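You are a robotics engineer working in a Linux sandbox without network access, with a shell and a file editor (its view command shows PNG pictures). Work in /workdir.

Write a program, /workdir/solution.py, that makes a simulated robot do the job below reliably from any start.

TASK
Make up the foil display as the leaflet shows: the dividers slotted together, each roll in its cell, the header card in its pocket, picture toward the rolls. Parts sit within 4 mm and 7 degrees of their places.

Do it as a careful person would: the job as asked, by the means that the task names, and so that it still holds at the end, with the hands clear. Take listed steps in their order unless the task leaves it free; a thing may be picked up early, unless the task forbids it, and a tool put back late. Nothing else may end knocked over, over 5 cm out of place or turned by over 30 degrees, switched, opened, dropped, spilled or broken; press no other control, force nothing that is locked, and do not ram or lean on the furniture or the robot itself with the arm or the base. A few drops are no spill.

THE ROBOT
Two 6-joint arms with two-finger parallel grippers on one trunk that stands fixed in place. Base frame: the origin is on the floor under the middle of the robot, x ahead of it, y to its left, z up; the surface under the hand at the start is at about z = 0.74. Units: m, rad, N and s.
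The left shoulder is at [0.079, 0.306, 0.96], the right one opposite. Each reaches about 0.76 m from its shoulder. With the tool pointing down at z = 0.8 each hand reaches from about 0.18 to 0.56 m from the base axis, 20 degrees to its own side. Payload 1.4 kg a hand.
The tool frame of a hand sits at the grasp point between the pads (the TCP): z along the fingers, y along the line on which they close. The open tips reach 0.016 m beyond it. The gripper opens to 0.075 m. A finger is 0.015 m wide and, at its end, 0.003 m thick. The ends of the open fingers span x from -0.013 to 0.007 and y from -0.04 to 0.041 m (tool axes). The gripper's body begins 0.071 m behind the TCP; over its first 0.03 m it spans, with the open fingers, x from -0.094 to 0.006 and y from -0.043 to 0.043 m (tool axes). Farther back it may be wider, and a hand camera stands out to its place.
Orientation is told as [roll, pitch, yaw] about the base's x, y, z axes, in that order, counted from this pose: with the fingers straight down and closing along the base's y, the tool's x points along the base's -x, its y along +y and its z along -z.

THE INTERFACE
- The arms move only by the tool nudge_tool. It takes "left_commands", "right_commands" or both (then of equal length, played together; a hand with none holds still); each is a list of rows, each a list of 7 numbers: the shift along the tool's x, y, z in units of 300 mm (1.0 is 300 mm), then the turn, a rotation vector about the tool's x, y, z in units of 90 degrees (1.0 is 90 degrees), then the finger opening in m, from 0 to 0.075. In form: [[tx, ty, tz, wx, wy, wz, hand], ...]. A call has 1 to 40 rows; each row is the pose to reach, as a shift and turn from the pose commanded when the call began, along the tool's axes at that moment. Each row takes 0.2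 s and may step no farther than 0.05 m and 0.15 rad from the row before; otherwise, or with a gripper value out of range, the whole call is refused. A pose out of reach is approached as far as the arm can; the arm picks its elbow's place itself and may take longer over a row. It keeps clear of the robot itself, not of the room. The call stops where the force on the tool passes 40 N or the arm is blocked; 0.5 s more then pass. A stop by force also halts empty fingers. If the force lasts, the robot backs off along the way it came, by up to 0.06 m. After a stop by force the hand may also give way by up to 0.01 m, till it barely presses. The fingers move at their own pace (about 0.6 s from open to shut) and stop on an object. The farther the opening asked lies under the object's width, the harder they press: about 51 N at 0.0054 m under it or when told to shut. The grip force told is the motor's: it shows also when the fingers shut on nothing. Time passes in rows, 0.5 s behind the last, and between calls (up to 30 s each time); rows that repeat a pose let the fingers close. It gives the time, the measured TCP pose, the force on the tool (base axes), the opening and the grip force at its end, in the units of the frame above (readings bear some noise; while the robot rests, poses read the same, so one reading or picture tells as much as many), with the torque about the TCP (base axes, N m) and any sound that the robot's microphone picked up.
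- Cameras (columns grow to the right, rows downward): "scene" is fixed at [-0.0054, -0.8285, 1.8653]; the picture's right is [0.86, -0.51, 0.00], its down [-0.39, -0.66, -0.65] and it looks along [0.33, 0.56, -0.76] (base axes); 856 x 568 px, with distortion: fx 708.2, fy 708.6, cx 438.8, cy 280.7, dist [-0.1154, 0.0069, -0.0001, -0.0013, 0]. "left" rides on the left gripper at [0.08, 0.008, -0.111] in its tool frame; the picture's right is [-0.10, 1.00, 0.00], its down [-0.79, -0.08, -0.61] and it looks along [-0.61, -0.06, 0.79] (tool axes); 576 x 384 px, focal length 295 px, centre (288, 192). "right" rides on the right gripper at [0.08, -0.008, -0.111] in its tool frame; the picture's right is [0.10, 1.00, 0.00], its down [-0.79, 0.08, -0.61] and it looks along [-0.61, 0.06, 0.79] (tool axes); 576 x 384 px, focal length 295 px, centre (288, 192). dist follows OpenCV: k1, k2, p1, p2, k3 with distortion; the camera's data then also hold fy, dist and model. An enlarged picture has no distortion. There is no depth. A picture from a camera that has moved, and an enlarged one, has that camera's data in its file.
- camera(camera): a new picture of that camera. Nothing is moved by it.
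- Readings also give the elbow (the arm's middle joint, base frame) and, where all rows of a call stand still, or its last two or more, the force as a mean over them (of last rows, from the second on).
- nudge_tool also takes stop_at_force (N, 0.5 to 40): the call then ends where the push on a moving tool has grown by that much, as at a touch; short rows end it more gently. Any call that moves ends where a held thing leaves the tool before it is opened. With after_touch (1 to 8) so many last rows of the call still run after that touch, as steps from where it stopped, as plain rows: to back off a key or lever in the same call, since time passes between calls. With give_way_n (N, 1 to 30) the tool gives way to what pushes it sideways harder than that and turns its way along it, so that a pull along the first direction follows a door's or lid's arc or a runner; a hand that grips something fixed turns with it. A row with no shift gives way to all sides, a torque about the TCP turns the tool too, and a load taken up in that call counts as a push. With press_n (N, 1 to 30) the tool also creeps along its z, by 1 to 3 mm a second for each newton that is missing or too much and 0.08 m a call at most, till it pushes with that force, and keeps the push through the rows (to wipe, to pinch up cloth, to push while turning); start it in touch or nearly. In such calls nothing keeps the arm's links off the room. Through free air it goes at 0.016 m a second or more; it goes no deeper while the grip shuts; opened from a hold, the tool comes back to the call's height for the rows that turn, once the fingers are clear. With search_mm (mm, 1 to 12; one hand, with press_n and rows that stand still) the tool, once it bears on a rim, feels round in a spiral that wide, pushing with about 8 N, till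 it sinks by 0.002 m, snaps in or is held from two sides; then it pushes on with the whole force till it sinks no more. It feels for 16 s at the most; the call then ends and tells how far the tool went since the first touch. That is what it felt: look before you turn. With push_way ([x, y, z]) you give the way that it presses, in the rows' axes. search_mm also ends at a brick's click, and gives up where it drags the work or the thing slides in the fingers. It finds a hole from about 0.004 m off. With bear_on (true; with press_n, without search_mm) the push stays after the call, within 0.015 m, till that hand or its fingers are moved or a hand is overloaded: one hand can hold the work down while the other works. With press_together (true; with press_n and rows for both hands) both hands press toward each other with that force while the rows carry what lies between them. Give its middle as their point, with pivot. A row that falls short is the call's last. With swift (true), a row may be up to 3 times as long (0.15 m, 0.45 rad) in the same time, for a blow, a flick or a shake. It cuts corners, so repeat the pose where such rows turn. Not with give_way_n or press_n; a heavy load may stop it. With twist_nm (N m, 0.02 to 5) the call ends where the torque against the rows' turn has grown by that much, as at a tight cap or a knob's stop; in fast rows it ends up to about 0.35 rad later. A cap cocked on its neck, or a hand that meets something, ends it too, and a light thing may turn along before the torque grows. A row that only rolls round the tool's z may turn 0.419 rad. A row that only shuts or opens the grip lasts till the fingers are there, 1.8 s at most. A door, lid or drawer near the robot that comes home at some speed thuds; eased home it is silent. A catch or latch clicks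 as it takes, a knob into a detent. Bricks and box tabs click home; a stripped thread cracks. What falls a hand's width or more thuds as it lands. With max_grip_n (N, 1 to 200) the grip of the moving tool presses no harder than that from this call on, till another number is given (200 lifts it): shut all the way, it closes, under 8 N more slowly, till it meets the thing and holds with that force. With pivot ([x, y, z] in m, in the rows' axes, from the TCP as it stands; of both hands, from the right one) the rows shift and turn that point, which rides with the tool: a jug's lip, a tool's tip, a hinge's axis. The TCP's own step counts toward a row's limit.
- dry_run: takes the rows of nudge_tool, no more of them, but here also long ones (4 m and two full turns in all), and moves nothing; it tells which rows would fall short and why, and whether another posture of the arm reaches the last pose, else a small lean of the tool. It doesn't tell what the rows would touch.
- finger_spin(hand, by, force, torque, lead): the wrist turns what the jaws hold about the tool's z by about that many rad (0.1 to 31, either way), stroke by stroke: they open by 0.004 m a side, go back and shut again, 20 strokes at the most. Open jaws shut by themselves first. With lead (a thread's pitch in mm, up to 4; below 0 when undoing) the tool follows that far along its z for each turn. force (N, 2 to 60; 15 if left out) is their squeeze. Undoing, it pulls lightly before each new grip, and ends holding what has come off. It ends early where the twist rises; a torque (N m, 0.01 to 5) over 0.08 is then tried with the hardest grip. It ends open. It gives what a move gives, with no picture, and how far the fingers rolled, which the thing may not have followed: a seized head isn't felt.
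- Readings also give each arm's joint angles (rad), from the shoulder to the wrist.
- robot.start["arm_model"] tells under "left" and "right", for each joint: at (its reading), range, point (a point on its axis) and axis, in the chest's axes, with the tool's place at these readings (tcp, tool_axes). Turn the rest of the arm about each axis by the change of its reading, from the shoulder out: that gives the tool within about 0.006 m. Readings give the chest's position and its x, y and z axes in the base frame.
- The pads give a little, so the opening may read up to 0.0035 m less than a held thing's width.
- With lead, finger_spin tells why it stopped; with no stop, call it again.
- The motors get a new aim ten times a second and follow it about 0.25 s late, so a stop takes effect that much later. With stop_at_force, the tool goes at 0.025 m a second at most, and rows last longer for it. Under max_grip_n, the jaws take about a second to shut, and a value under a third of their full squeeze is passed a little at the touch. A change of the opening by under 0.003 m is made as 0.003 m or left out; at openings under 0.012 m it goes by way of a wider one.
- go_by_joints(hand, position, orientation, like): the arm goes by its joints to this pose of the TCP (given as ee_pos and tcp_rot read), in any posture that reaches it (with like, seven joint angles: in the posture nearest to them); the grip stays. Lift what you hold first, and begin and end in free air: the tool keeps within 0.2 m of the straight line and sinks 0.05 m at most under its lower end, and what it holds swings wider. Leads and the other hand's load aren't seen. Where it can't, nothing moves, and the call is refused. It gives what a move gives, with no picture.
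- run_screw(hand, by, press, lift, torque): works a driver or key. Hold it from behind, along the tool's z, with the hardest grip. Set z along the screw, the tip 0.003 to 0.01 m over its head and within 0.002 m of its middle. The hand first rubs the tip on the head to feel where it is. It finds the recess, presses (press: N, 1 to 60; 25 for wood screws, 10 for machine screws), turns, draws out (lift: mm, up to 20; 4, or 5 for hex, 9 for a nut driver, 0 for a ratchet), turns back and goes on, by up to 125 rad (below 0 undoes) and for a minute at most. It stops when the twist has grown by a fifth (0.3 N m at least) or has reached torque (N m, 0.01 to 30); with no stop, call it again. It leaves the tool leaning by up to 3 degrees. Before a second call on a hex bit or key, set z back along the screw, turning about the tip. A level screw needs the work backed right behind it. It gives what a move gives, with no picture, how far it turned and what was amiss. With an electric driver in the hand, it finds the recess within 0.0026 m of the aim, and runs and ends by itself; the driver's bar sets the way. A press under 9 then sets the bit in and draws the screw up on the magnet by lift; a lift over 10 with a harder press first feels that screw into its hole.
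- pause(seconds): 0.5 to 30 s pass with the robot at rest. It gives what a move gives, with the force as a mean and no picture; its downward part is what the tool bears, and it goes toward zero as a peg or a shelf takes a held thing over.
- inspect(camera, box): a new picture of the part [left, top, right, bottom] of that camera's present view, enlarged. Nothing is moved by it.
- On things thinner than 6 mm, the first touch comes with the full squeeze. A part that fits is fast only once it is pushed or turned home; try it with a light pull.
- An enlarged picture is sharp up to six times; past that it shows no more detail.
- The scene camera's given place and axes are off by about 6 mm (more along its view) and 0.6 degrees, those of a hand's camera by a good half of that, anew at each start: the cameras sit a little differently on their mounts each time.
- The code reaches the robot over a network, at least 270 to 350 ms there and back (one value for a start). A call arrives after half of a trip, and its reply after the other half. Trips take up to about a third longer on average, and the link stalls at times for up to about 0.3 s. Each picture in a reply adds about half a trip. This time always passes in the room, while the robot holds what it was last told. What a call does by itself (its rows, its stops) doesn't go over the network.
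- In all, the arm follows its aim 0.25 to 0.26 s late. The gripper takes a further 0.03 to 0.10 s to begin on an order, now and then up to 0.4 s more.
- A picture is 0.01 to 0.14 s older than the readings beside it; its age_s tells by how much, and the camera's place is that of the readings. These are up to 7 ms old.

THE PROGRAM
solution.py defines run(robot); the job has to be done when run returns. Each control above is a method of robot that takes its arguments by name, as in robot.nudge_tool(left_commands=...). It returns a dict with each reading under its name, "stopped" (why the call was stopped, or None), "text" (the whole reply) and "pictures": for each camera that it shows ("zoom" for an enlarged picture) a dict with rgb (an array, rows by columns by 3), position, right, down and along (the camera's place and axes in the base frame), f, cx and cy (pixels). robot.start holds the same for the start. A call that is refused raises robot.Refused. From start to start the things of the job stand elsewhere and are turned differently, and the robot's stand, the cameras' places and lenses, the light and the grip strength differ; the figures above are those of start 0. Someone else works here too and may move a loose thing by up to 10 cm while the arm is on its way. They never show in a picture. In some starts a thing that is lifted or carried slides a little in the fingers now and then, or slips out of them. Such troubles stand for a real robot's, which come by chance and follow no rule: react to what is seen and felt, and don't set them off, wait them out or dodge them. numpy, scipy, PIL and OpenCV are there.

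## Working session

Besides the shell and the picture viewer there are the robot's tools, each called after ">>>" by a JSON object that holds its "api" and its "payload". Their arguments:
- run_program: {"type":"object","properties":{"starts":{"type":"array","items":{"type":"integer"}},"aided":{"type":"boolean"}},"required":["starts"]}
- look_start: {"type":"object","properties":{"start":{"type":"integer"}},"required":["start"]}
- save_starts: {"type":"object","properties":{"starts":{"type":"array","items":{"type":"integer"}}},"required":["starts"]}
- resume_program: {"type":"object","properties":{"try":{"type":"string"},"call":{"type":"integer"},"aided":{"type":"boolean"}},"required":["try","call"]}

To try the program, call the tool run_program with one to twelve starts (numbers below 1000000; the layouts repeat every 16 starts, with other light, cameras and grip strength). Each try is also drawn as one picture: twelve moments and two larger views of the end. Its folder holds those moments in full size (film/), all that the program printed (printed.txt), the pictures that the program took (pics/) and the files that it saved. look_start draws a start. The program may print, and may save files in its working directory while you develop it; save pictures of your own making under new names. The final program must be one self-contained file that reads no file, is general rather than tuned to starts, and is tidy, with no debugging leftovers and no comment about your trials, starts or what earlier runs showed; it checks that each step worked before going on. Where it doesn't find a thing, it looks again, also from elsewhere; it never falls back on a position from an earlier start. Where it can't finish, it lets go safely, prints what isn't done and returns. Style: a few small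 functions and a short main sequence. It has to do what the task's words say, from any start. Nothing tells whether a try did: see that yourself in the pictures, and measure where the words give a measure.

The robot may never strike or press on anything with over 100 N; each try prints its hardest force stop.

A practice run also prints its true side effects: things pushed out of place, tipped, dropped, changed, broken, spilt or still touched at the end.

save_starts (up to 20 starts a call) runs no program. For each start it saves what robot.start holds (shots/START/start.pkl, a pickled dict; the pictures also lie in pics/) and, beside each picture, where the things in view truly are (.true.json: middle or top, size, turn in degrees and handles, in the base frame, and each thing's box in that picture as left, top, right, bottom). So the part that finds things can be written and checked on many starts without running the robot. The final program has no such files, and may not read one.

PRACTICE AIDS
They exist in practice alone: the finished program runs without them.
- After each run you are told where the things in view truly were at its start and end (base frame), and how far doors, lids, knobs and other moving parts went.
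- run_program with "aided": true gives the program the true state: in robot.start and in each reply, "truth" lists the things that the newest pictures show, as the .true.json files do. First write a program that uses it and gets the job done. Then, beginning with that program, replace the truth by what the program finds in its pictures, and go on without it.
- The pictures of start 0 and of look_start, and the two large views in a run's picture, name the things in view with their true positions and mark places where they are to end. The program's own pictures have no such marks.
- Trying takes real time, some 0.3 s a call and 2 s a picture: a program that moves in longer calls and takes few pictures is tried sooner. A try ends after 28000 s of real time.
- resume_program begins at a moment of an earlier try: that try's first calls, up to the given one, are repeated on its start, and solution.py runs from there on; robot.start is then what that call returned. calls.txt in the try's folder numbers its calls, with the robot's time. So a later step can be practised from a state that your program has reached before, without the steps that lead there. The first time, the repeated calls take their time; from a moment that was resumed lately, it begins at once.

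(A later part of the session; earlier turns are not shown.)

```bash
cd /workdir && cat src/f_plan.py
```

```text
def look_around(bench, near):
    """Views of the table from one place after another, the nearest first."""
    places = ((400, -200), (540, -150), (540, -330), (330, -330), (330, -80), (580, 0), (450, -450), (380, 130), (500, 270))
    for x, y in sorted(places, key=lambda place: norm(np.subtract(place, near))):
        yield view_of(bench, np.array([x, y, TABLE + 64]), 380)


def view_of(bench, target, distance, turn=0):
    """A view of the target by the hand on whose side it lies, steep where the robot's stand would hide it."""
    arm = bench.left if target[1] > 40 else bench.right
    bench.park(bench.other(arm))
    arm.opening = 75
    arm.travel(arm.vantage(target, distance, arm.azimuth(target) + turn, min(10 + abs(turn) / 3, target[0] / 4 - 70)))
    return bench.look(arm)


def survey(bench):
    """Finds the rolls that stand on the table."""
    best = {roll: 0.15 for roll in bench.rolls if roll.holder is None}
    for roll in best:
        roll.put(None)
    for view in itertools.islice(look_around(bench, (430, -220)), 7):
        for roll, (score, where) in zip(bench.rolls, spot_rolls(view, (230, 800, -520, 160))):
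            if score > best.get(roll, np.inf):
                best[roll] = score
                roll.put(where)
        if min(best.values(), default=1) > 0.45:
            return


def seek(bench, part, near):
    """Finds a part however it lies: first by its colour, then by its edges as seen from two sides."""
    part.put(None)
    tried = []
    for view in look_around(bench, near):
        for spot in stray_spots(view, stray_colour(view, part, bench.scene())):
            if all(norm(spot - old) > 50 for old in tried):
                tried.append(spot)
                views = [view_of(bench, spot, 300, turn) for turn in (-40, 40)]
                colours = [stray_colour(view, part, bench.scene()) for view in views]
                where, share = max((fit(views, [(part, pose(*-part.middle))], guess @ pose(*part.middle),
                                        (5, 5, 5, 8, 8, 8), bench.scene(), tries=4)
                                    for guess in stray_poses(views, colours, part, spot)), key=lambda result: result[1])
                say('seek', part.name, spot, '%.2f' % share, where[:3, 3], where[:3, 2] * 10, truth(part.name.split()[0]))
                if share > 0.5:
                    return part.put(where @ pose(*-part.middle))


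def find(bench, arm, base, turns=(0,)):
    """Takes new looks at the box or the rest, near where it is thought to be; gives them in one frame."""
    target, views = base.pose[:3, 3] + [0, 0, 20], []
    arm.opening = 75
    for turn in turns:
        arm.travel(arm.vantage(target, 380, arm.azimuth(target) + turn, 20))
        views.append(bench.look(arm, apply(base.pose, 1.5 * base.corners)))
        where = sight(bench, views[-1], base, base.pose, (12, 12, 5, 1.5, 1.5, 6))
        if len(views) == 1:
            base.put(levelled(where))
        views[-1].camera = base.pose @ inv(where) @ views[-1].camera
    return views


# ---------------------------------------------------------------- planning

ROLL_OPENING, ROLL_GRIP, CARD_GRIP = 54, 37, 105


def fingers_at(x, y, z, yaw=0, tilt=20):
    """The tool pose that has its fingertips at this point."""
    return hand_pose(x, y, z, yaw, tilt) @ pose(z=-16)


class Job:
    """How a part goes into the box.

    seat is its pose in the box and grip the tool's pose on the part. The other poses count from
    the seat: the part is first looked at in entry, is steered to within play of start, and then
    goes through the stages, after each of which it is looked at again.
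    """

    def __init__(self, part, arm, seat, grip, start, play, stages):
        self.part, self.arm, self.seat, self.grip = part, arm, seat, grip
        self.entry, self.start, self.play, self.stages = pose(z=15) @ start, start, play, stages
        self.is_done = False

    def can_seat(self, box, span=503):
        tool = box @ self.seat @ self.grip
        return all(self.arm.reaches(pose(z=lift) @ tool, span) for lift in (0, self.start[2, 3] + 20))


def on_corner(corner, x, y, z, lean):
    """The pose of a flat part that leans, with its lowest corner at x, y, z."""
    return pose(x, y, z, pitch=lean * np.sign(corner)) @ pose(-corner)


def divider_job(bench, index):
    """One corner dips in first and is drawn against the wall, so that the other end clears the far wall."""
    aside = PITCH / 2 * (-1) ** index
    seat = pose(MIDDLE + aside, 0, FLOOR, yaw=-90) if index < 2 else pose(MIDDLE, -aside, FLOOR)
    way = [on_corner(-62, x, 0, z, lean) for x, z, lean in (
        (-60.5, 35 if index < 2 else 41, 4), (-60.5, 29, 4), (-66, 28, 4), (-65.5, 22.5, 4), (-62.5, 20, 1.5))]
    stages = [way[1:], [pose(z=10)], [pose(z=-1)]]
    return Job(bench.dividers[index], bench.left, seat, fingers_at(0, 0, 18), way[0], 1.1, stages)


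def roll_job(bench, index):
    """The roll is held by its upper half, and slides the last of the way by itself."""
    seat = pose(MIDDLE + PITCH * (1 - index // 3), PITCH * (1 - index % 3), FLOOR, yaw=45)
    return Job(bench.rolls[index], bench.right, seat, fingers_at(0, 0, ROLL_GRIP), pose(z=43), 1.4,
               [[pose(z=30)], [pose(z=21)]])


def card_job(bench):
    """The card comes from behind the rolls, and one corner slides down the pocket's high back wall."""
    way = [on_corner(61.5, *place) for place in (
        (58.5, -1.5, 42.5, 3), (58.5, -1.5, 35, 3), (63, 3.5, 34, 3), (64, 3, 25, 3), (62.5, 0.5, 19, 1))]
    job = Job(bench.card, bench.left, pose(64.8, 0, FLOOR, yaw=-90), fingers_at(0, 0, CARD_GRIP, tilt=25),
              way[0], 1.7, [way[1:], [pose(z=-1)]])
    job.entry = pose(0, 12, 8) @ job.start
    return job


def list_jobs(bench):
    """The leaflet's steps."""
    return ([divider_job(bench, index) for index in range(4)] + [roll_job(bench, index) for index in range(9)]
            + [card_job(bench)])


def above(thing, where, grip, gap):
    """The gripping pose, raised till the fingertips are gap above the top of a thing that stands there."""
    depth = apply(where, thing.corners)[:, 2].max() - apply(where @ grip, [0, 0, 16])[2]
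    return pose(z=depth + gap) @ where @ grip


def can_take(arm, thing, where, grip, span=503):
    return arm.reaches(where @ grip, span) and arm.reaches(above(thing, where, grip, 20), span)


def outline(thing, where):
    """Points along the edges of a thing's bulk, if it stood there."""
    return apply(where, np.vstack([np.linspace(a, b, 15) for a, b in itertools.combinations(thing.corners, 2)]))


def plan_rest(bench, job):
    """The place, along its own length, to which the rest has to be drawn for the card to be in reach."""
    for pull, tilt in sorted(itertools.product(range(0, 200, 10), (25, 20, 10, 0)), key=lambda p: p[0] - 3 * p[1]):
        where, job.grip = levelled(bench.rest.pose) @ pose(-pull), fingers_at(0, 0, CARD_GRIP, tilt=tilt)
        on_table = apply(where, bench.rest.corners)[:, 0].min() > 225
        if on_table and can_take(job.arm, job.part, where @ job.part.place, job.grip, 490):
            return where
    raise Trouble("the header card cannot be brought within reach")


def plan_box(bench, jobs):
    """The nearest free place for the box at which all these jobs are in reach."""
    start = levelled(bench.box.pose)
    others = [thing for thing in [bench.rest] + bench.rolls if thing.holder is None and thing.place is not None]
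    room = [min(20, thing.distance(outline(bench.box, start)) - 2) for thing in others]
    moves = itertools.product(range(-240, 61, 10), range(-120, 201, 10), range(-20, 61, 5))
    for x, y, turn in sorted(moves, key=lambda move: norm(np.multiply(move, [1, 1, 2]))):
        where = pose(x, y) @ start @ pose(yaw=turn)
        if where[0, 3] > 340 and all(job.can_seat(where, 488) for job in reversed(jobs)):
            swept = np.vstack([outline(bench.box, between(start, where, share)) for share in np.linspace(0, 1, 7)])
            if all(thing.distance(swept) > gap for thing, gap in zip(others, room)):
                return where
    raise Trouble("the box cannot be brought within reach")


def hand_points(opening):
    return np.vstack([np.linspace(a, b, 7) for hull in hand_hulls(opening) for a, b in itertools.combinations(hull, 2)])


def room_for(points, things):
    """How far, up to 10 mm, the points stay from the things and the table."""
    near = [thing for thing in things if norm(thing.pose[:2, 3] - points[:, :2].mean(0)) < 280]
    return min([thing.distance(points) for thing in near] + [points[:, 2].min() - TABLE, 10])


def plan_roll(bench, job):
    """Sets the job's grip, and turns the round roll's frame, so that the hand has reach and room."""
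    roll, arm, box, hand = job.part, job.arm, levelled(bench.box.pose), hand_points(ROLL_OPENING)
    others, options = [thing for thing in bench.things() if thing is not roll], []
    for tilt in range(20, 56, 5):
        job.grip = fingers_at(0, 0, ROLL_GRIP, tilt=tilt)
        at_seat = apply(box @ job.seat @ job.stages[-1][-1] @ job.grip, hand)
        room = room_for(at_seat, [thing for thing in others if thing.is_round and thing.holder is None])
        for turn in range(-70, 71, 10) if job.can_seat(box, 495) else ():
            where = pose(*roll.pose[:2, 3], TABLE, arm.azimuth(roll.pose[:, 3]) + turn)
            if can_take(arm, roll, where, job.grip, 497):
                merit = min(room, room_for(apply(where @ job.grip, hand), others)) - 0.25 * tilt - 0.04 * abs(turn)
                options.append((merit, job.grip, where))
    if not options:
        raise Trouble(f"the {roll.name} is out of reach")
    _, job.grip, where = max(options, key=lambda option: option[0])
    roll.put(where)


def plan_rescue(bench, roll):
    """The arm, opening and grip with which to take a fallen roll, and the tilt at which it then stands, if any."""
    middle, axis = apply(roll.pose, roll.middle), roll.pose[:3, 2] * np.sign(roll.pose[2, 2])
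    others, options = [thing for thing in bench.things() if thing is not roll], []
    for arm, turn, tilt, along in itertools.product((bench.right, bench.left), range(-112, 113, 4),
                                                    (-35, -15, 0, 15, 30, 50), (0, 18)):
        tool = hand_pose(*middle + along * axis, arm.azimuth(middle) + turn, tilt) @ pose(z=-11)
        x, y, z = axis @ tool[:3, :3]
        opening = ROLL_OPENING if abs(y) < 0.036 else 75 if abs(y) > 0.995 and not along else None
        if opening and can_take(arm, roll, roll.pose, inv(roll.pose) @ tool, 500):
            upright = (bearing([z, x]) + 90) % 180 - 90
            upright = upright if opening < 75 and -44 < upright < 59 else None
            room = min(room_for(apply(tool, hand_points(opening)), others), 6)
            merit = room + 4 * (upright is not None) - 0.15 * along - 0.01 * abs(turn) - 5 * abs(y) * (opening < 75)
            options.append((merit, arm, opening, inv(roll.pose) @ tool, upright))
    if not options:
        raise Trouble(f"the {roll.name} lies out of reach")
    return max(options, key=lambda option: option[0])[1:]


def plan_set_down(bench, arm, roll, grip, upright):
    """The tool pose that sets a held roll on the nearest roomy spot, upright or else lying."""
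    others, hand = [thing for thing in bench.things() if thing is not roll], hand_points(75)
    tilt = upright
    if upright is None:
        tilt = (bearing(inv(grip)[[2, 0], 2]) % 180 - 90) * (abs(grip[2, 1]) < 0.5)
    options = []
    for x, y, turn in itertools.product(range(310, 500, 30), range(-400, 121, 30), range(-100, 101, 25)):
        tool = hand_pose(x, y, 0, arm.azimuth([x, y]) + turn, tilt)
        tool[2, 3] = TABLE + 2 - apply(tool @ inv(grip), roll.points)[:, 2].min()
        if all(arm.reaches(pose(z=lift) @ tool, 495) for lift in (0, 80)):
            gap = min(min(thing.distance(tool[None, :3, 3]) for thing in others), 75 if upright is not None else 130)
            options.append((gap - 0.1 * norm((tool - roll.pose)[:2, 3]) - 0.05 * abs(turn), tool))
    for _, tool in sorted(options, key=lambda option: -option[0]):
        if room_for(apply(tool, hand), others) > 3:
            return tool
    raise Trouble(f"there is no room to stand the {roll.name} up")


def plan_push(bench, base, gap):
    """The arm, its opening and its stops for one stroke that narrows the gap, and where the base then stands.

    The box is pushed with both fingertips, which can turn it, and the low rest with the side of one.
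    """
    axis = int(abs(gap[1]) > 22)
    way, length = bearing(np.sign(gap[axis]) * np.eye(2)[axis]), abs(gap[axis])
    goal = base.pose @ pose(*gap[:2] * np.eye(2)[axis], yaw=np.clip(gap[5], -0.2 * length, 0.2 * length))
    opening, stances = 50, [fingers_at(-7, 0, 24, tilt=tilt) for tilt in (45, 35, 25)] if abs(way) < 100 else []
    if base is bench.rest:
        opening, stances = 6, [fingers_at(-9, 0, 8, yaw, tilt) for tilt in (15, 0) for yaw in (-90, 90)]
    for stance, arm in itertools.product(stances, (bench.left, bench.right)):
        start, touch = (pose(MIDDLE * axis, yaw=way) @ pose(-base.corners[:, axis].max() - off) @ stance
                        for off in (15, 0))
        stops = [pose(z=60) @ base.pose @ start, base.pose @ start, base.pose @ touch, pose(z=3) @ goal @ touch]
        if all(arm.reaches(stop) for stop in stops) and arm.has_room(stops):
            return arm, opening, stops, goal
    raise Trouble(f"the {base.name} cannot be pushed back")
```

```bash
cd /workdir && cat src/g_work.py
```

```text
# ---------------------------------------------------------------- handling

def carrying_height(thing):
    return TABLE + 150 if thing.is_round else TRAVEL


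def clear_of_card(bench, thing, grip):
    """The grip, leaned away from the tall card where that stands next to the thing."""
    if thing is not bench.dividers[3] or thing.holder is not bench.rest:
        return grip
    return pose(0, 0, 30, roll=14 * np.sign(thing.place[0, 1])) @ pose(0, 0, -30) @ grip


def grasp(bench, arm, thing, grip, opening):
    """Looks at a thing from just above, comes down on it and shuts the fingers."""
    base, approach = thing.holder or thing, clear_of_card(bench, thing, grip)
    arm.opening = opening
    arm.travel(above(thing, thing.pose, approach, 39), carrying_height(thing))
    arm.move(pose(z=-12) @ arm.aim, pace=4)
    base.put(sight(bench, bench.look(arm), base, base.pose, (7, 7, 4, 1.5, 1.5, 2)))
    arm.shift(above(thing, thing.pose, approach, 9), pace=3)
    arm.shift(thing.pose @ approach)
    if norm(step_between(arm.pose, thing.pose @ approach)[:3]) > 6:
        raise Trouble(f"the fingers do not get round the {thing.name}")
    if approach is not grip:
        arm.shift(thing.pose @ between(approach, grip, 0.85))
    arm.grip(0, max_grip_n=30)
    say('grasped', thing.name, 'w %.1f' % arm.width, step_between(thing.pose @ grip, arm.pose))
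    if not arm.holds(thing):
        raise Trouble(f"the fingers missed the {thing.name}")


def let_go(arm, opening, rise=35):
    arm.grip(opening)
    arm.move(pose(z=rise) @ arm.aim, pace=8)


def drag(bench, thing, grip, goal):
    """Slides the box or the rest to the goal, holding it by thing."""
    arm, base = bench.left, thing.holder or thing
    grasp(bench, arm, thing, grip, 22)
    bench.homes.setdefault(base, levelled(base.pose))
    end = pose(z=1) @ goal @ inv(levelled(base.pose)) @ arm.pose
    for _ in range(2):
        arm.shift(end, pace=10)
    arm.move(arm.pose)
    let_go(arm, 22)
    base.put(goal)
    find(bench, arm, base)


def turn_to_reach(arm, divider, grip):
    if not can_take(arm, divider, divider.pose, grip):
        divider.place = divider.place @ pose(yaw=180)


def arrange(bench, jobs):
    """Brings the rest and the box within the left arm's reach."""
    jobs = [job for job in jobs if job.arm is bench.left and not job.is_done]
    first, last, span = jobs[0], jobs[-1], 497 if len(jobs) == 5 else 506
    for _ in range(5):
        if not can_take(bench.left, bench.card, levelled(bench.rest.pose) @ bench.card.place, last.grip, span):
            goal = plan_rest(bench, last)
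            if norm((goal - bench.rest.pose)[:2, 3]) > 5:
                turn_to_reach(bench.left, first.part, first.grip)
                drag(bench, first.part, first.grip, goal)
        elif not all(job.can_seat(levelled(bench.box.pose), span) for job in jobs):
            drag(bench, bench.box, fingers_at(-48, 64.6, 16, tilt=25), plan_box(bench, jobs))
        else:
            return
    raise Trouble("the box and the rest cannot be brought within reach")


def push_back(bench, base):
    """Pushes the box or the rest till it stands near where it stood before it was drawn up."""
    for _ in range(6):
        hunt(bench, bench.left, base)
        gap = step_between(base.pose, bench.homes[base])
        say('push', base.name, gap)
        if norm(gap[:2]) < 35 and abs(gap[5]) < 22:
            return
        bench.park(bench.left)
        arm, opening, (over, start, touch, end), goal = plan_push(bench, base, gap)
        arm.opening = opening
        arm.travel(over)
        arm.shift(pose(z=20) @ start, pace=8)
        arm.shift(start)
        arm.shift(touch, end, pace=5, stop_at_force=20)
        arm.move(over @ inv(touch) @ arm.pose, pace=8)
        base.put(goal)
        bench.park(bench.right)
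    raise Trouble(f"the {base.name} is not back in its place")


class Watcher:
    """The idle arm, posted to see a seat from the side of the hand that works there.

    The hand that holds the tall card cannot see the box, so the card is watched from two posts.
    Each post is kept with the box's pose as it is seen from there.
    """

    def __init__(self, bench, job):
        self.bench, self.job, self.arm = bench, job, bench.other(job.arm)
        box = levelled(bench.box.pose)
        yaw = bearing((box @ job.seat)[:, 0]) - 90 * self.arm.side
        yaw += np.clip(self.arm.azimuth(box[:, 3]) - yaw, -15, 15)
        self.posts = [[self.take_post(box, yaw + turn), box] for turn in ((55, -5) if job.part is bench.card else (0,))]

    def take_post(self, box, yaw):
        self.arm.opening, job = 75, self.job
        for distance in (430, 470, 510, 550):
            post = self.arm.vantage(box[:3, 3] + [0, 0, 30], distance, yaw, 28)
            self.arm.travel(post)
            if job.arm.has_room([pose(z=z) @ box @ job.seat @ job.grip for z in (job.start[2, 3] + 35, -5)]):
                break
        return post

    def views(self):
        """Two views, brought into one frame by the box that both show."""
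        bench, box, job, views = self.bench, self.bench.box, self.job, []
        field = np.vstack([corners(-75, 75, -70, 70, 0, 110), apply(job.seat @ job.start, job.part.corners)])
        if len(self.posts) == 1:
            views.append(bench.look(job.arm, apply(box.pose, field)))
            box.put(sight(bench, views[0], box, box.pose, (5, 5, 4, 1.5, 1.5, 1.5)))
        self.posts.reverse()
        for post in self.posts:
            if post is not self.posts[0]:
                self.arm.travel(post[0])
            views.append(bench.look(self.arm, apply(post[1], field)))
            post[1] = sight(bench, views[-1], box, post[1], (6, 6, 5, 1.5, 1.5, 1.5))
            views[-1].camera = box.pose @ inv(post[1]) @ views[-1].camera
        return views

    def measure(self):
        """Finds how the part sits in the hand."""
        arm, part = self.job.arm, self.job.part
        if not arm.holds(part):
            raise Trouble(f"the {part.name} is not in the hand")
        views, held, others = self.views(), [(part, part.place)], self.bench.scene(part)
        where, share = fit(views, held, arm.pose, (3, 1.5, 3, 1.5, 2, 1.5), others, tries=2)
        if share < 0.65:
            wider, better = fit(views, held, arm.pose, (7, 2, 7, 2, 12, 2), others, tries=20)
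            if better > share + 0.05:
                where, share = wider, better
        if share > 0.35:
            part.put(where @ part.place, arm)


def check_seat(bench, job, views):
    """Marks the job as done if the views show its part at home."""
    part, seat = job.part, bench.box.pose @ job.seat
    where, share = fit(views, [(part, np.eye(4))], seat, (1.5, 1.5, 6, 2, 3, 1), bench.scene(part), enough=0.7)
    say('seat', part.name, '%.2f' % share, step_between(seat, where))
    if share > 0.5:
        part.put(where, bench.box)
        job.is_done = max(miss(part, seat)) < 3.2
    if job.is_done:
        part.place = job.seat


def miss(part, goal):
    """How far a part's foot is from where goal has it: lengthwise, sideways and in height."""
    feet = np.outer([-62, 62], [not part.is_round, 0, 0])
    return np.abs(apply(inv(goal) @ part.pose, feet) - feet).max(0)


def lead(bench, job, watcher, *way, pace):
    """Moves the held part through poses counted from its seat, looks, and gives its miss from the last."""
    job.arm.shift(*[bench.box.pose @ job.seat @ step @ inv(job.part.place) for step in way], pace=pace)
    watcher.measure()
    say('lead', job.part.name, '%.0f' % way[-1][2, 3], step_between(bench.box.pose @ job.seat @ way[-1], job.part.pose), 'grip', step_between(inv(job.grip), job.part.place), 'F', _STATE['reply'][job.arm.name + '_ft_force'][2])
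    return miss(job.part, bench.box.pose @ job.seat @ way[-1])


def steer(bench, job, watcher):
    """Brings the held part to the start of its way, always from above, so that the joints trail alike."""
    lead(bench, job, watcher, job.entry, pace=2)
    aim = job.start
    for _ in range(7):
        lead(bench, job, watcher, pose(z=13) @ aim, aim, pace=1.5)
        seat = bench.box.pose @ job.seat
        gaps = miss(job.part, seat @ job.start)
        if norm(gaps[:2]) < job.play and gaps[2] < 1.6 * job.play:
            return
        aim = between(inv(seat) @ job.part.pose, job.start, 0.75 if max(gaps) < 2 else 1)


def descend(bench, job, watcher):
    """Leads the held part down stage by stage; tells whether it got through all of them."""
    for stage in job.stages:
        gaps = lead(bench, job, watcher, *stage, pace=2)
        if 3.5 < gaps[2] < 6:
            gaps = lead(bench, job, watcher, stage[-1], pace=2)
        if any(gaps > (5, 4, 3.5)):
            say('STUCK', gaps)
            return False
    return True


def insert(bench, job, watcher):
    for _ in range(4):
        steer(bench, job, watcher)
        if descend(bench, job, watcher):
            return
        clear = bench.box.pose @ job.seat @ pose(z=15) @ job.entry @ inv(job.part.place)
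        job.arm.move(pose(z=clear[2, 3] - job.arm.pose[2, 3]) @ job.arm.pose, clear, pace=6)
    raise Trouble(f"the {job.part.name} does not go in")


def stand_up(bench, roll):
    """Takes a fallen roll and stands it on the table, or lays it where that can be done next."""
    arm, opening, grip, upright = plan_rescue(bench, roll)
    goal = plan_set_down(bench, arm, roll, grip, upright)
    say('rescue', arm.name, opening, upright, (roll.pose @ grip)[:3, 3], 'to', goal[:3, 3])
    bench.park(bench.other(arm))
    grasp(bench, arm, roll, grip, opening)
    roll.put(None)
    arm.move(pose(z=40) @ arm.aim, pace=6)
    arm.travel(pose(z=40) @ goal, TABLE + 160)
    arm.shift(pose(z=15) @ goal)
    arm.shift(goal, pace=3)
    let_go(arm, opening, 70)
    roll.put(goal @ inv(grip))


def stands(roll):
    return abs(roll.pose[2, 2]) > 0.97 and apply(roll.pose, roll.middle)[2] < TABLE + 40


def pick_up(bench, job):
    arm, part = job.arm, job.part
    if part.place is None:
        raise Trouble(f"the {part.name} is not to be seen")
    if part.is_round:
        for _ in range(2):
            if not stands(part):
                stand_up(bench, part)
        plan_roll(bench, job)
    elif part.holder is bench.rest and part is not bench.card:
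        turn_to_reach(arm, part, job.grip)
    grasp(bench, arm, part, job.grip, 22 if part in bench.dividers else ROLL_OPENING)
    rise = 45 if part.holder is bench.box else 25
    part.holder, part.place = arm, inv(job.grip)
    arm.move(pose(z=rise) @ arm.aim, pace=6)


def put_in(bench, job):
    arm, part = job.arm, job.part
    watcher = Watcher(bench, job)
    arm.travel(bench.box.pose @ job.seat @ pose(z=15) @ job.entry @ job.grip, carrying_height(part))
    insert(bench, job, watcher)
    let_go(arm, 43 if part.is_round else 14, 55 if part is bench.card else 35)
    part.put(None)
    check_seat(bench, job, watcher.views())


def set_down(bench, job):
    """Leaves a part that did not go in on a free spot of the table."""
    arm, part = job.arm, job.part
    goal = plan_set_down(bench, arm, part, inv(part.place), 20)
    arm.travel(pose(z=40) @ goal)
    arm.shift(goal, pace=3)
    let_go(arm, 75, 70)
    part.put(None)
```

```bash
cd /workdir && cat src/b_vision.py src/c_search.py
```

```text
# ---------------------------------------------------------------- shapes

# The colour of each paint on top faces and on upright faces. The rolls come in the leaflet's order.
PAINTS = {
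    "table": ((85, 115, 90), (85, 115, 90)),
    "maroon": ((115, 55, 58), (57, 33, 25)),
    "cream": ((165, 165, 140), (96, 99, 80)),
    "wood": ((135, 124, 79), (66, 60, 33)),
    "ring": ((130, 108, 66), (130, 108, 66)),
    "hole": ((35, 25, 12), (35, 25, 12)),
    "gold": ((121, 107, 37), (80, 80, 22)),
    "silver": ((163, 166, 156), (108, 110, 102)),
    "orange": ((116, 66, 22), (80, 48, 8)),
    "red": ((142, 30, 24), (75, 18, 14)),
    "pink": ((132, 91, 94), (90, 64, 65)),
    "purple": ((71, 44, 90), (42, 25, 55)),
    "blue": ((29, 67, 135), (12, 45, 80)),
    "green": ((25, 105, 40), (12, 65, 22)),
    "black": ((26, 27, 22), (10, 14, 10)),
}


def features(rgb):
    """Log colour, and a fourth channel that tells the green mat from warm things."""
    log = np.log(np.asarray(rgb, np.float32) + 8)
    return np.concatenate([log, 3 * np.clip(log[..., 1:2] - log[..., :1], 0, 0.17)], -1)


LOOKS = features(list(PAINTS.values()))
COLOURS = list(PAINTS)[-9:]


class Body:
    """A rigid thing of painted blocks (paint, x0, x1, y0, y1, z0, z1), or of upright cylinders."""

    def __init__(self, name, blocks, is_round=False):
        self.name, self.is_round = name, is_round
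        self.paint = np.array([list(PAINTS).index(block[0]) for block in blocks])
        spans = np.sort(np.reshape([block[1:] for block in blocks], (-1, 3, 2)).astype(float))
        self.low, self.high = spans[..., 0], spans[..., 1]
        self.corners = corners(*np.c_[self.low.min(0), self.high.max(0)].ravel())
        self.middle = self.corners.mean(0)
        self.points, self.tangents = self.rims() if is_round else self.block_edges()
        self.holder, self.place = None, None

    @property
    def pose(self):
        """Its pose in the base frame; place counts from the body or arm that holds it."""
        return self.place if self.holder is None else self.holder.pose @ self.place

    def put(self, where, holder=None):
        self.holder = holder
        self.place = where if holder is None else inv(holder.pose) @ where

    def block_edges(self):
        points, tangents = [], []
        for low, high in zip(self.low, self.high):
            for axis, ends in itertools.product(range(3), itertools.product((0.0, 1.0), repeat=2)):
                count = round((high - low)[axis] / 4)
                for share in (np.arange(count) + 0.5) / max(count, 1):
                    points.append(low + np.insert(ends, axis, share) * (high - low))
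                    tangents.append(np.eye(3)[axis])
        return np.array(points), np.array(tangents)

    def rims(self):
        points = []
        for (radius, _, top), bottom in zip(self.high, self.low[:, 2]):
            angles = np.linspace(0, 2 * np.pi, round(2.5 * radius), endpoint=False)
            points += [(radius * np.cos(angle), radius * np.sin(angle), z) for angle in angles for z in (bottom, top)]
        return np.array(points), np.cross([0, 0, 1], points) / norm(np.array(points)[:, :2], axis=1, keepdims=True)

    def edges(self, eye):
        """Points on its edges, with a cylinder's outline as seen from eye, and their directions."""
        if not self.is_round:
            return self.points, self.tangents
        radius, _, height = self.high[0]
        half = np.arccos(min(1, radius / norm(eye[:2])))
        outline = [(radius * np.cos(angle), radius * np.sin(angle), z)
                   for angle in np.arctan2(eye[1], eye[0]) + np.array([-half, half])
                   for z in np.arange(2, height, 3)]
        upward = np.tile([0, 0, 1], (len(outline), 1))
        return np.vstack([self.points, outline]), np.vstack([self.tangents, upward])

    def cast(self, eye, rays):
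        """For rays in its own frame: how far each goes, the paint hit and whether on a side."""
        rays = np.where(np.abs(rays) < 1e-9, 1e-9, rays)[:, None]
        first, second = (self.low - eye) / rays, (self.high - eye) / rays
        enter, leave = np.minimum(first, second), np.maximum(first, second)
        if self.is_round:
            square = (rays[..., :2] ** 2).sum(2)
            nearest = -(rays[..., :2] @ eye[:2]) / square
            inside = nearest ** 2 - (eye[:2] @ eye[:2] - self.high[:, 0] ** 2) / square
            half = np.sign(inside) * np.sqrt(np.abs(inside))
            enter[..., :2], leave[..., :2] = (nearest - half)[..., None], (nearest + half)[..., None]
        depth = enter.max(2)
        depth[(depth >= leave.min(2)) | (depth < 0)] = np.inf
        ray, block = np.arange(len(depth)), depth.argmin(1)
        return depth[ray, block], self.paint[block], enter[ray, block].argmax(1) != 2

    def distance(self, points):
        """How far the nearest of these points (base frame) is from it."""
        local = apply(inv(self.pose), points)[:, None]
        outside = np.maximum(self.low - local, local - self.high)
        if self.is_round:
            outside[..., 0], outside[..., 1] = norm(local[..., :2], axis=2) - self.high[:, 0], -np.inf
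        return (norm(np.maximum(outside, 0), axis=2) + np.minimum(outside.max(2), 0)).min()


MIDDLE, PITCH, FLOOR = -4.4, 42.6, 4.2


def make_box():
    """x runs from its front to the pocket, y to its left."""
    blocks = [("maroon", -71, -67.2, -66.5, 66.5, 0, 36), ("maroon", 58.5, 62.4, -62.7, 62.7, 0, 36),
              ("maroon", 67.3, 71.1, -62.7, 62.7, 0, 43.5), ("cream", -67.2, 58.5, -62.7, 62.7, 0, FLOOR)]
    for side in (-1, 1):
        blocks.append(("maroon", -67.2, 71, side * 62.7, side * 66.5, 0, 36))
        for x, way in itertools.product((MIDDLE - PITCH / 2, MIDDLE + PITCH / 2), (-1, 1)):
            blocks.append(("cream", x + 2 * way, x + 5 * way, side * 58.7, side * 62.7, FLOOR, 34))
    return Body("box", blocks)


def make_rest():
    """x runs from the first divider to the header card."""
    walls = [-110] + [x + way for x in range(-90, 91, 45) for way in (-2, 2)] + [110]
    lands = [("wood", x0, x1, -50, 50, 6, 18) for x0, x1 in zip(walls[::2], walls[1::2])]
    return Body("rest", lands + [("wood", -110, 110, -50, 50, 0, 6)])


def make_divider(name, slots_up):
    solid, slotted = ((0, 20), (20, 40)) if slots_up else ((20, 40), (0, 20))
    teeth = [("cream", x0, x1, -1.5, 1.5, *slotted) for x0, x1 in ((-62, -23), (-19.6, 19.6), (23, 62))]
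    return Body(name, teeth + [("cream", -62, 62, -1.5, 1.5, *solid)])


def make_card():
    """Its picture faces -y."""
    return Body("header card", [("maroon", -61.5, 61.5, -1.5, -1.2, 0, 150),
                                ("cream", -61.5, 61.5, -1.2, 1.5, 0, 150)])


def make_roll(colour):
    tubes = ((colour, 18.4, 1.2), (colour, 17.2, 0.04), ("ring", 9.5, 0.02), ("hole", 7.2, 0))
    return Body(colour + " roll", [(paint, -r, r, -r, r, inset, 64 - inset) for paint, r, inset in tubes], True)


# ---------------------------------------------------------------- seeing

class View:
    """A picture with its camera's pose; free marks the pixels that no hand covers."""

    def __init__(self, picture, camera, hulls):
        self.camera, self.focal = camera, picture["f"]
        self.centre = np.array([picture["cx"], picture["cy"]]) - 0.5
        self.rgb = cv2.GaussianBlur(picture["rgb"].astype(np.float32), (0, 0), 0.7)
        self.features = features(self.rgb)
        self.free = np.ones(self.rgb.shape[:2], np.float32)
        for hull in hulls:
            seen = apply(inv(camera), hull)
            if seen[:, 2].min() > 10:
                cv2.fillConvexPoly(self.free, cv2.convexHull(np.int32(self.pixels(seen))), 0)

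    def pixels(self, seen):
        return self.focal * seen[..., :2] / np.maximum(seen[..., 2:], 1) + self.centre

    def rays(self, pixels):
        flat = (pixels - self.centre) / self.focal
        return np.concatenate([flat, np.ones_like(flat[..., :1])], -1)


def sample(image, pixels):
    return cv2.remap(image, pixels.astype(np.float32), None, cv2.INTER_LINEAR)


def render(camera, rays, scene):
    """Depth, paint and side along rays of a camera, for a scene of (body, pose) on the table."""
    nearest = [np.full(len(rays), np.inf), np.zeros(len(rays), int), np.zeros(len(rays), int)]
    for body, where in scene:
        local = inv(where) @ camera
        hit = body.cast(local[:3, 3], rays @ local[:3, :3].T)
        closer = hit[0] < nearest[0]
        nearest = [np.where(closer, new, old) for new, old in zip(hit, nearest)]
    return nearest


def edge_weights(contrast, by_hue):
    """The mix of the features that should rise across edges of that contrast."""
    on_mat = np.abs(contrast[:, 3:]) > 0.4
    grey = contrast[:, :3].mean(1, keepdims=True)
    hue = contrast[:, :3] - grey
    is_vivid = norm(hue, axis=1, keepdims=True) > 0.25
    colour = hue + 0.4 * grey * ~(is_vivid & (by_hue | on_mat))
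    colour *= (is_vivid | ~on_mat) / norm(colour, axis=1, keepdims=True)
    return np.c_[colour, np.sign(contrast[:, 3:]) * on_mat]


def visible_edges(view, group, where, others):
    """The edge points of a group of bodies that the view should show.

    Gives the points, their pixels, their normals, the weights by which to find them, and
    which of them part two paints and so are sure to show in any light.
    """
    local = inv(view.camera) @ where
    points, tangents = [], []
    for body, place in group:
        own_points, own_tangents = body.edges(inv(local @ place)[:3, 3])
        points.append(apply(place, own_points))
        tangents.append(own_tangents @ place[:3, :3].T)
    points, tangents = np.vstack(points), np.vstack(tangents)
    scene = [(body, where @ place) for body, place in group] + others
    seen = apply(local, points)
    pixels = view.pixels(seen)
    along = view.pixels(apply(local, points + tangents)) - pixels
    keep = sample(view.free, pixels[None])[0] > 0.99
    keep &= norm(along, axis=1) * seen[:, 2] > 0.25 * view.focal
    keep[keep] = render(view.camera, seen[keep], scene)[0] > 0.998
    points, pixels, along = points[keep], pixels[keep], along[keep]
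    normals = along[:, ::-1] * [1, -1] / norm(along, axis=1, keepdims=True)
    before, after = (tuple(render(view.camera, view.rays(pixels + way * normals), scene)[1:]) for way in (-1.2, 1.2))
    contrast = LOOKS[after] - LOOKS[before]
    keep = norm(contrast, axis=1) > 0.22
    mirrors = [(paint == list(PAINTS).index("silver")) & (side == 1) for paint, side in (before, after)]
    sure = (before[0] != after[0]) & ~mirrors[0] & ~mirrors[1]
    return points[keep], pixels[keep], normals[keep], edge_weights(contrast[keep], group[0][0].is_round), sure[keep]


def match_edges(view, pixels, normals, weights, reach):
    """How far along its normal each edge is found, and whether it is found at all."""
    steps = np.arange(-reach - 2, reach + 2.1, 0.5)
    line = pixels[:, None] + steps[:, None] * normals[:, None]
    profile = (sample(view.features, line) * weights[:, None]).sum(2)
    profile[sample(view.free, line) < 0.99] = np.nan
    rise = profile[:, 4:] - profile[:, :-4]
    peaks = np.where((rise[:, 1:-1] >= rise[:, :-2]) & (rise[:, 1:-1] > rise[:, 2:]), rise[:, 1:-1], 0)
    best = (np.minimum(peaks, 0.35) * np.exp(-0.8 * (steps[3:-3] / reach) ** 2)).argmax(1)
    offsets, near = steps[3:-3][best], np.arange(-2.5, 2.6, 0.5)
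    for _ in range(2):
        rgb = sample(view.rgb, pixels[:, None] + (offsets[:, None] + near)[..., None] * normals[:, None])
        jump = rgb[:, -2] - rgb[:, 1]
        slope = np.maximum((np.diff(rgb, axis=1) * jump[:, None]).sum(2), 0) ** 2 + 1e-9
        offsets = offsets + (slope * (near[1:] - 0.25)).sum(1) / slope.sum(1)
    return offsets, peaks[np.arange(len(best)), best] > 0.06


def fit_edges(views, group, start, guess, doubt, others, reaches):
    """Moves a group from start till its edges lie on the pictures'; gives the pose and the share that do.

    doubt is how far the pose may be from guess, along and about each of its axes.
    """
    where, prior, share = start, np.diag(1.0 / np.square(doubt)), 0
    for reach in reaches:
        found, counts, expected = [], [], 0
        for view in views:
            points, pixels, normals, weights, sure = visible_edges(view, group, where, others)
            if len(points):
                offsets, ok = match_edges(view, pixels, normals, weights, reach)
                found.append((view, points[ok], pixels[ok] + (offsets[:, None] * normals)[ok], normals[ok]))
                worth = np.where(sure, 1, 0.15)
                counts.append(worth[ok])
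                expected += worth.sum()
        if expected < 15:
            return where, 0
        for scale in np.maximum(0.6, reach * 0.5 * 0.7 ** np.arange(6)):
            slopes, misses, leeway = [], [], []
            for view, points, targets, normals in found:
                local = inv(view.camera) @ where
                seen = apply(local, points)
                slope = np.c_[normals, -(normals * seen[:, :2]).sum(1) / seen[:, 2]]
                slope = slope * view.focal / seen[:, 2:] @ local[:3, :3]
                slopes.append(np.c_[slope, np.radians(np.cross(points, slope))])
                misses.append(((targets - view.pixels(seen)) * normals).sum(1))
                leeway.append(np.maximum(1.2, 0.7 * view.focal / seen[:, 2]))
            slopes, misses = np.vstack(slopes), np.concatenate(misses)
            weighted = slopes.T * 0.2 / (max(1, scale) * (1 + (misses / scale) ** 2)) ** 2
            pull = weighted @ misses + prior @ step_between(where, guess)
            where = where @ from_step(np.linalg.solve(weighted @ slopes + prior, pull))
        share = (np.abs(misses) < np.concatenate(leeway)) @ np.concatenate(counts) / expected
    return where, share


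def fit(views, group, guess, doubt, others=(), enough=0.75, tries=8):
    """The best of several edge fits, begun around the guess and around the best so far."""
    random, best, best_share = np.random.default_rng(0), guess, 0
    for attempt in range(tries):
        start = (best if attempt % 2 else guess) @ from_step(random.normal(0, doubt) * 0.5 * (attempt > 0))
        where, share = fit_edges(views, group, start, guess, doubt, list(others), (20, 12, 7, 4, 3))
        if share > best_share:
            best, best_share = where, share
        if best_share > enough:
            break
    return best, best_share


def plan_view(view, area, height, grain):
    """The picture laid out on a level plane: the plane's points, their features and what is in sight."""
    xs, ys = np.arange(*area[:2], grain), np.arange(*area[2:], grain)
    points = np.stack(np.meshgrid(xs, ys, [height], indexing="ij"), -1)[:, :, 0]
    pixels = view.pixels(apply(inv(view.camera), points))
    return points, sample(view.features, pixels)[..., :3], sample(view.free, pixels) > 0.99


def balance(view):
    """What the light and the camera add to the log colours, judged by the mat."""
    log = view.features[::4, ::4, :3][view.free[::4, ::4] > 0]
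    mat = log[(np.abs(log[:, 1] - log[:, 0] - 0.25) < 0.22) & (np.abs(log[:, 2] - log[:, 1] + 0.2) < 0.25)]
    return np.median(mat, axis=0) - LOOKS[0, 0, :3] if len(mat) else np.zeros(3)


def unlikeness(log, looks):
    """How far log colours are from a paint's; brightness counts for little."""
    gap = log - looks[..., :3]
    grey = gap.mean(-1, keepdims=True)
    return norm(gap - 0.85 * grey, axis=-1)


def search(view, group, area, headings):
    """The pose within area (x0, x1, y0, y1) at which the group's colours best match the picture."""
    points, log, in_sight = plan_view(view, np.add(area, [-150, 150, -150, 150]), TABLE + 20, 4)
    wanted = np.union1d(range(4), [body.paint[0] for body, _ in group])
    gaps = unlikeness(log[:, :, None, None] - balance(view), LOOKS[wanted]).min(3)
    votes = np.where(gaps.min(2) < 0.35, wanted[gaps.argmin(2)], -1)
    maps = {paint: np.float32(np.where(in_sight, votes == paint, 0.3)) for paint in wanted}
    patch = points[:75, :75] - points[37, 37] * [1, 1, 0]

    def best_at(heading, x, y):
        scene = [(body, pose(x, y, TABLE, heading) @ at) for body, at in group]
        rays = apply(inv(view.camera), patch + [x, y, 0]).reshape(-1, 3)
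        paints = render(view.camera, rays, scene)[1].reshape(75, 75)
        around = cv2.dilate(np.uint8(paints > 0), np.ones((9, 9))) > 0
        masks = {paint: np.float32(around & (paints == paint)) for paint in np.intersect1d(paints[around], wanted)}
        scores = [cv2.matchTemplate(maps[paint], mask / mask.sum(), cv2.TM_CCORR) for paint, mask in masks.items()]
        score = np.average(scores, 0, [np.sqrt(mask.sum()) for mask in masks.values()])
        row, column = np.unravel_index(score.argmax(), score.shape)
        return score.max(), heading, *points[row + 37, column + 37, :2]

    score, heading, x, y = max(best_at(heading, np.mean(area[:2]), np.mean(area[2:])) for heading in headings)
    for step in (8, 3):
        score, heading, x, y = max(best_at(heading + turn, x, y) for turn in (-step, 0, step))
    return pose(x, y, TABLE, heading), score


def spot_rolls(view, area):
    """For each colour, how well the likeliest roll top within area matches, and that roll's pose."""
    points, log, in_sight = plan_view(view, area, TABLE + 64, 2)
    log, radius = log - balance(view), 2 * np.hypot(*np.mgrid[-9:10, -9:10])

    def around(image, inner, outer):
        ring = np.float32((radius >= inner) & (radius <= outer))
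        return cv2.filter2D(np.float32(image), -1, ring / ring.sum())

    face, grey = around(log, 12.5, 16), np.log(np.exp(log).mean(2) + 20)
    rough = np.sqrt(np.abs(around(grey ** 2, 12.5, 16) - around(grey, 12.5, 16) ** 2))
    core = np.minimum(around(log[..., 0], 7.5, 9.5) - around(log[..., 0], 0, 5), 0.9)
    gaps = unlikeness(face[:, :, None], LOOKS[-9:, 0])
    scores = (core - 3 * rough)[..., None] - gaps
    scores *= (gaps == gaps.min(2, keepdims=True)) & (around(in_sight, 0, 18) > 0.99)[..., None]
    scores, points = scores.reshape(-1, 9), points.reshape(-1, 3)
    return [(scores[best, colour], pose(*points[best, :2], TABLE)) for colour, best in enumerate(scores.argmax(0))]


def stray_colour(view, part, scene):
    """For each pixel, how much more it looks like the part than like what is known to be there."""
    pixels = np.stack(np.meshgrid(np.arange(1.5, 576, 4), np.arange(1.5, 384, 4)), -1)
    known = np.array([render(view.camera, rays, scene)[1] for rays in view.rays(pixels)])
    gaps = unlikeness(sample(view.features, pixels)[:, :, None, None, :3] - balance(view), LOOKS).min(3)
    rival = gaps[..., 0]
    for paint in np.unique(known):
        near = cv2.dilate(np.uint8(known == paint), np.ones((5, 5))) > 0
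        rival = np.where(near, np.minimum(rival, gaps[..., paint]), rival)
    own = gaps[..., part.paint[:1] if part.is_round else part.paint].min(2)
    lead = np.clip((np.minimum(rival, 0.6) - own) / 0.12, -1.0 * (known == 0), 1)
    return cv2.resize(np.float32(lead), (576, 384)) * view.free


def stray_spots(view, colour):
    """The places on the table, best first, where a patch of stray colour shows."""
    rays = view.rays(np.stack(np.meshgrid(np.arange(576), np.arange(384)), -1)) @ view.camera[:3, :3].T
    spots = view.camera[:3, 3] + rays * (TABLE + 25 - view.camera[2, 3]) / np.minimum(rays[..., 2:], -0.1)
    on_table = (np.abs(spots[..., :2] - [490, -40]) < [260, 480]).all(2)
    patch = np.maximum(colour, 0)
    score = (cv2.blur(patch, (21, 21)) - 1.2 * cv2.blur(patch, (121, 121))) * on_table
    for _ in range(2):
        best = spots.reshape(-1, 3)[score.argmax()]
        if score.max() > 0.25:
            yield best
        score = score * (norm(spots - best, axis=2) > 80)


def stray_poses(views, colours, part, spot):
    """Poses near the spot at which the part's bulk is covered by stray colour in all of the views."""
    random = np.random.default_rng(0)
    bulk = random.uniform(part.corners[0], part.corners[-1], (200, 3)) - part.middle
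    bulk = bulk[norm(bulk[:, :2], axis=1) < part.high[0, 0]] if part.is_round else bulk
    places, turns = spot + random.normal(0, 22, (4000, 3)), Rotation.random(4000, random_state=0)
    for spread in 12 * 0.75 ** np.arange(9):
        points = bulk @ turns.as_matrix().transpose(0, 2, 1) + places[:, None]
        score = sum(sample(colour, view.pixels(apply(inv(view.camera), points))).mean(1)
                    for view, colour in zip(views, colours)) + 0.1 * np.minimum(points[..., 2].min(1) - TABLE + 2, 0)
        best = np.argsort(-score)[:60]
        poses = [rigid(turns[index].as_matrix(), places[index]) @ pose(*-part.middle) for index in best[::15]]
        places = places[best.repeat(25)] + random.normal(0, spread, (1500, 3))
        turns = Rotation.from_rotvec(random.normal(0, 2 * spread, (1500, 3)), degrees=True) * turns[best.repeat(25)]
    return poses
```

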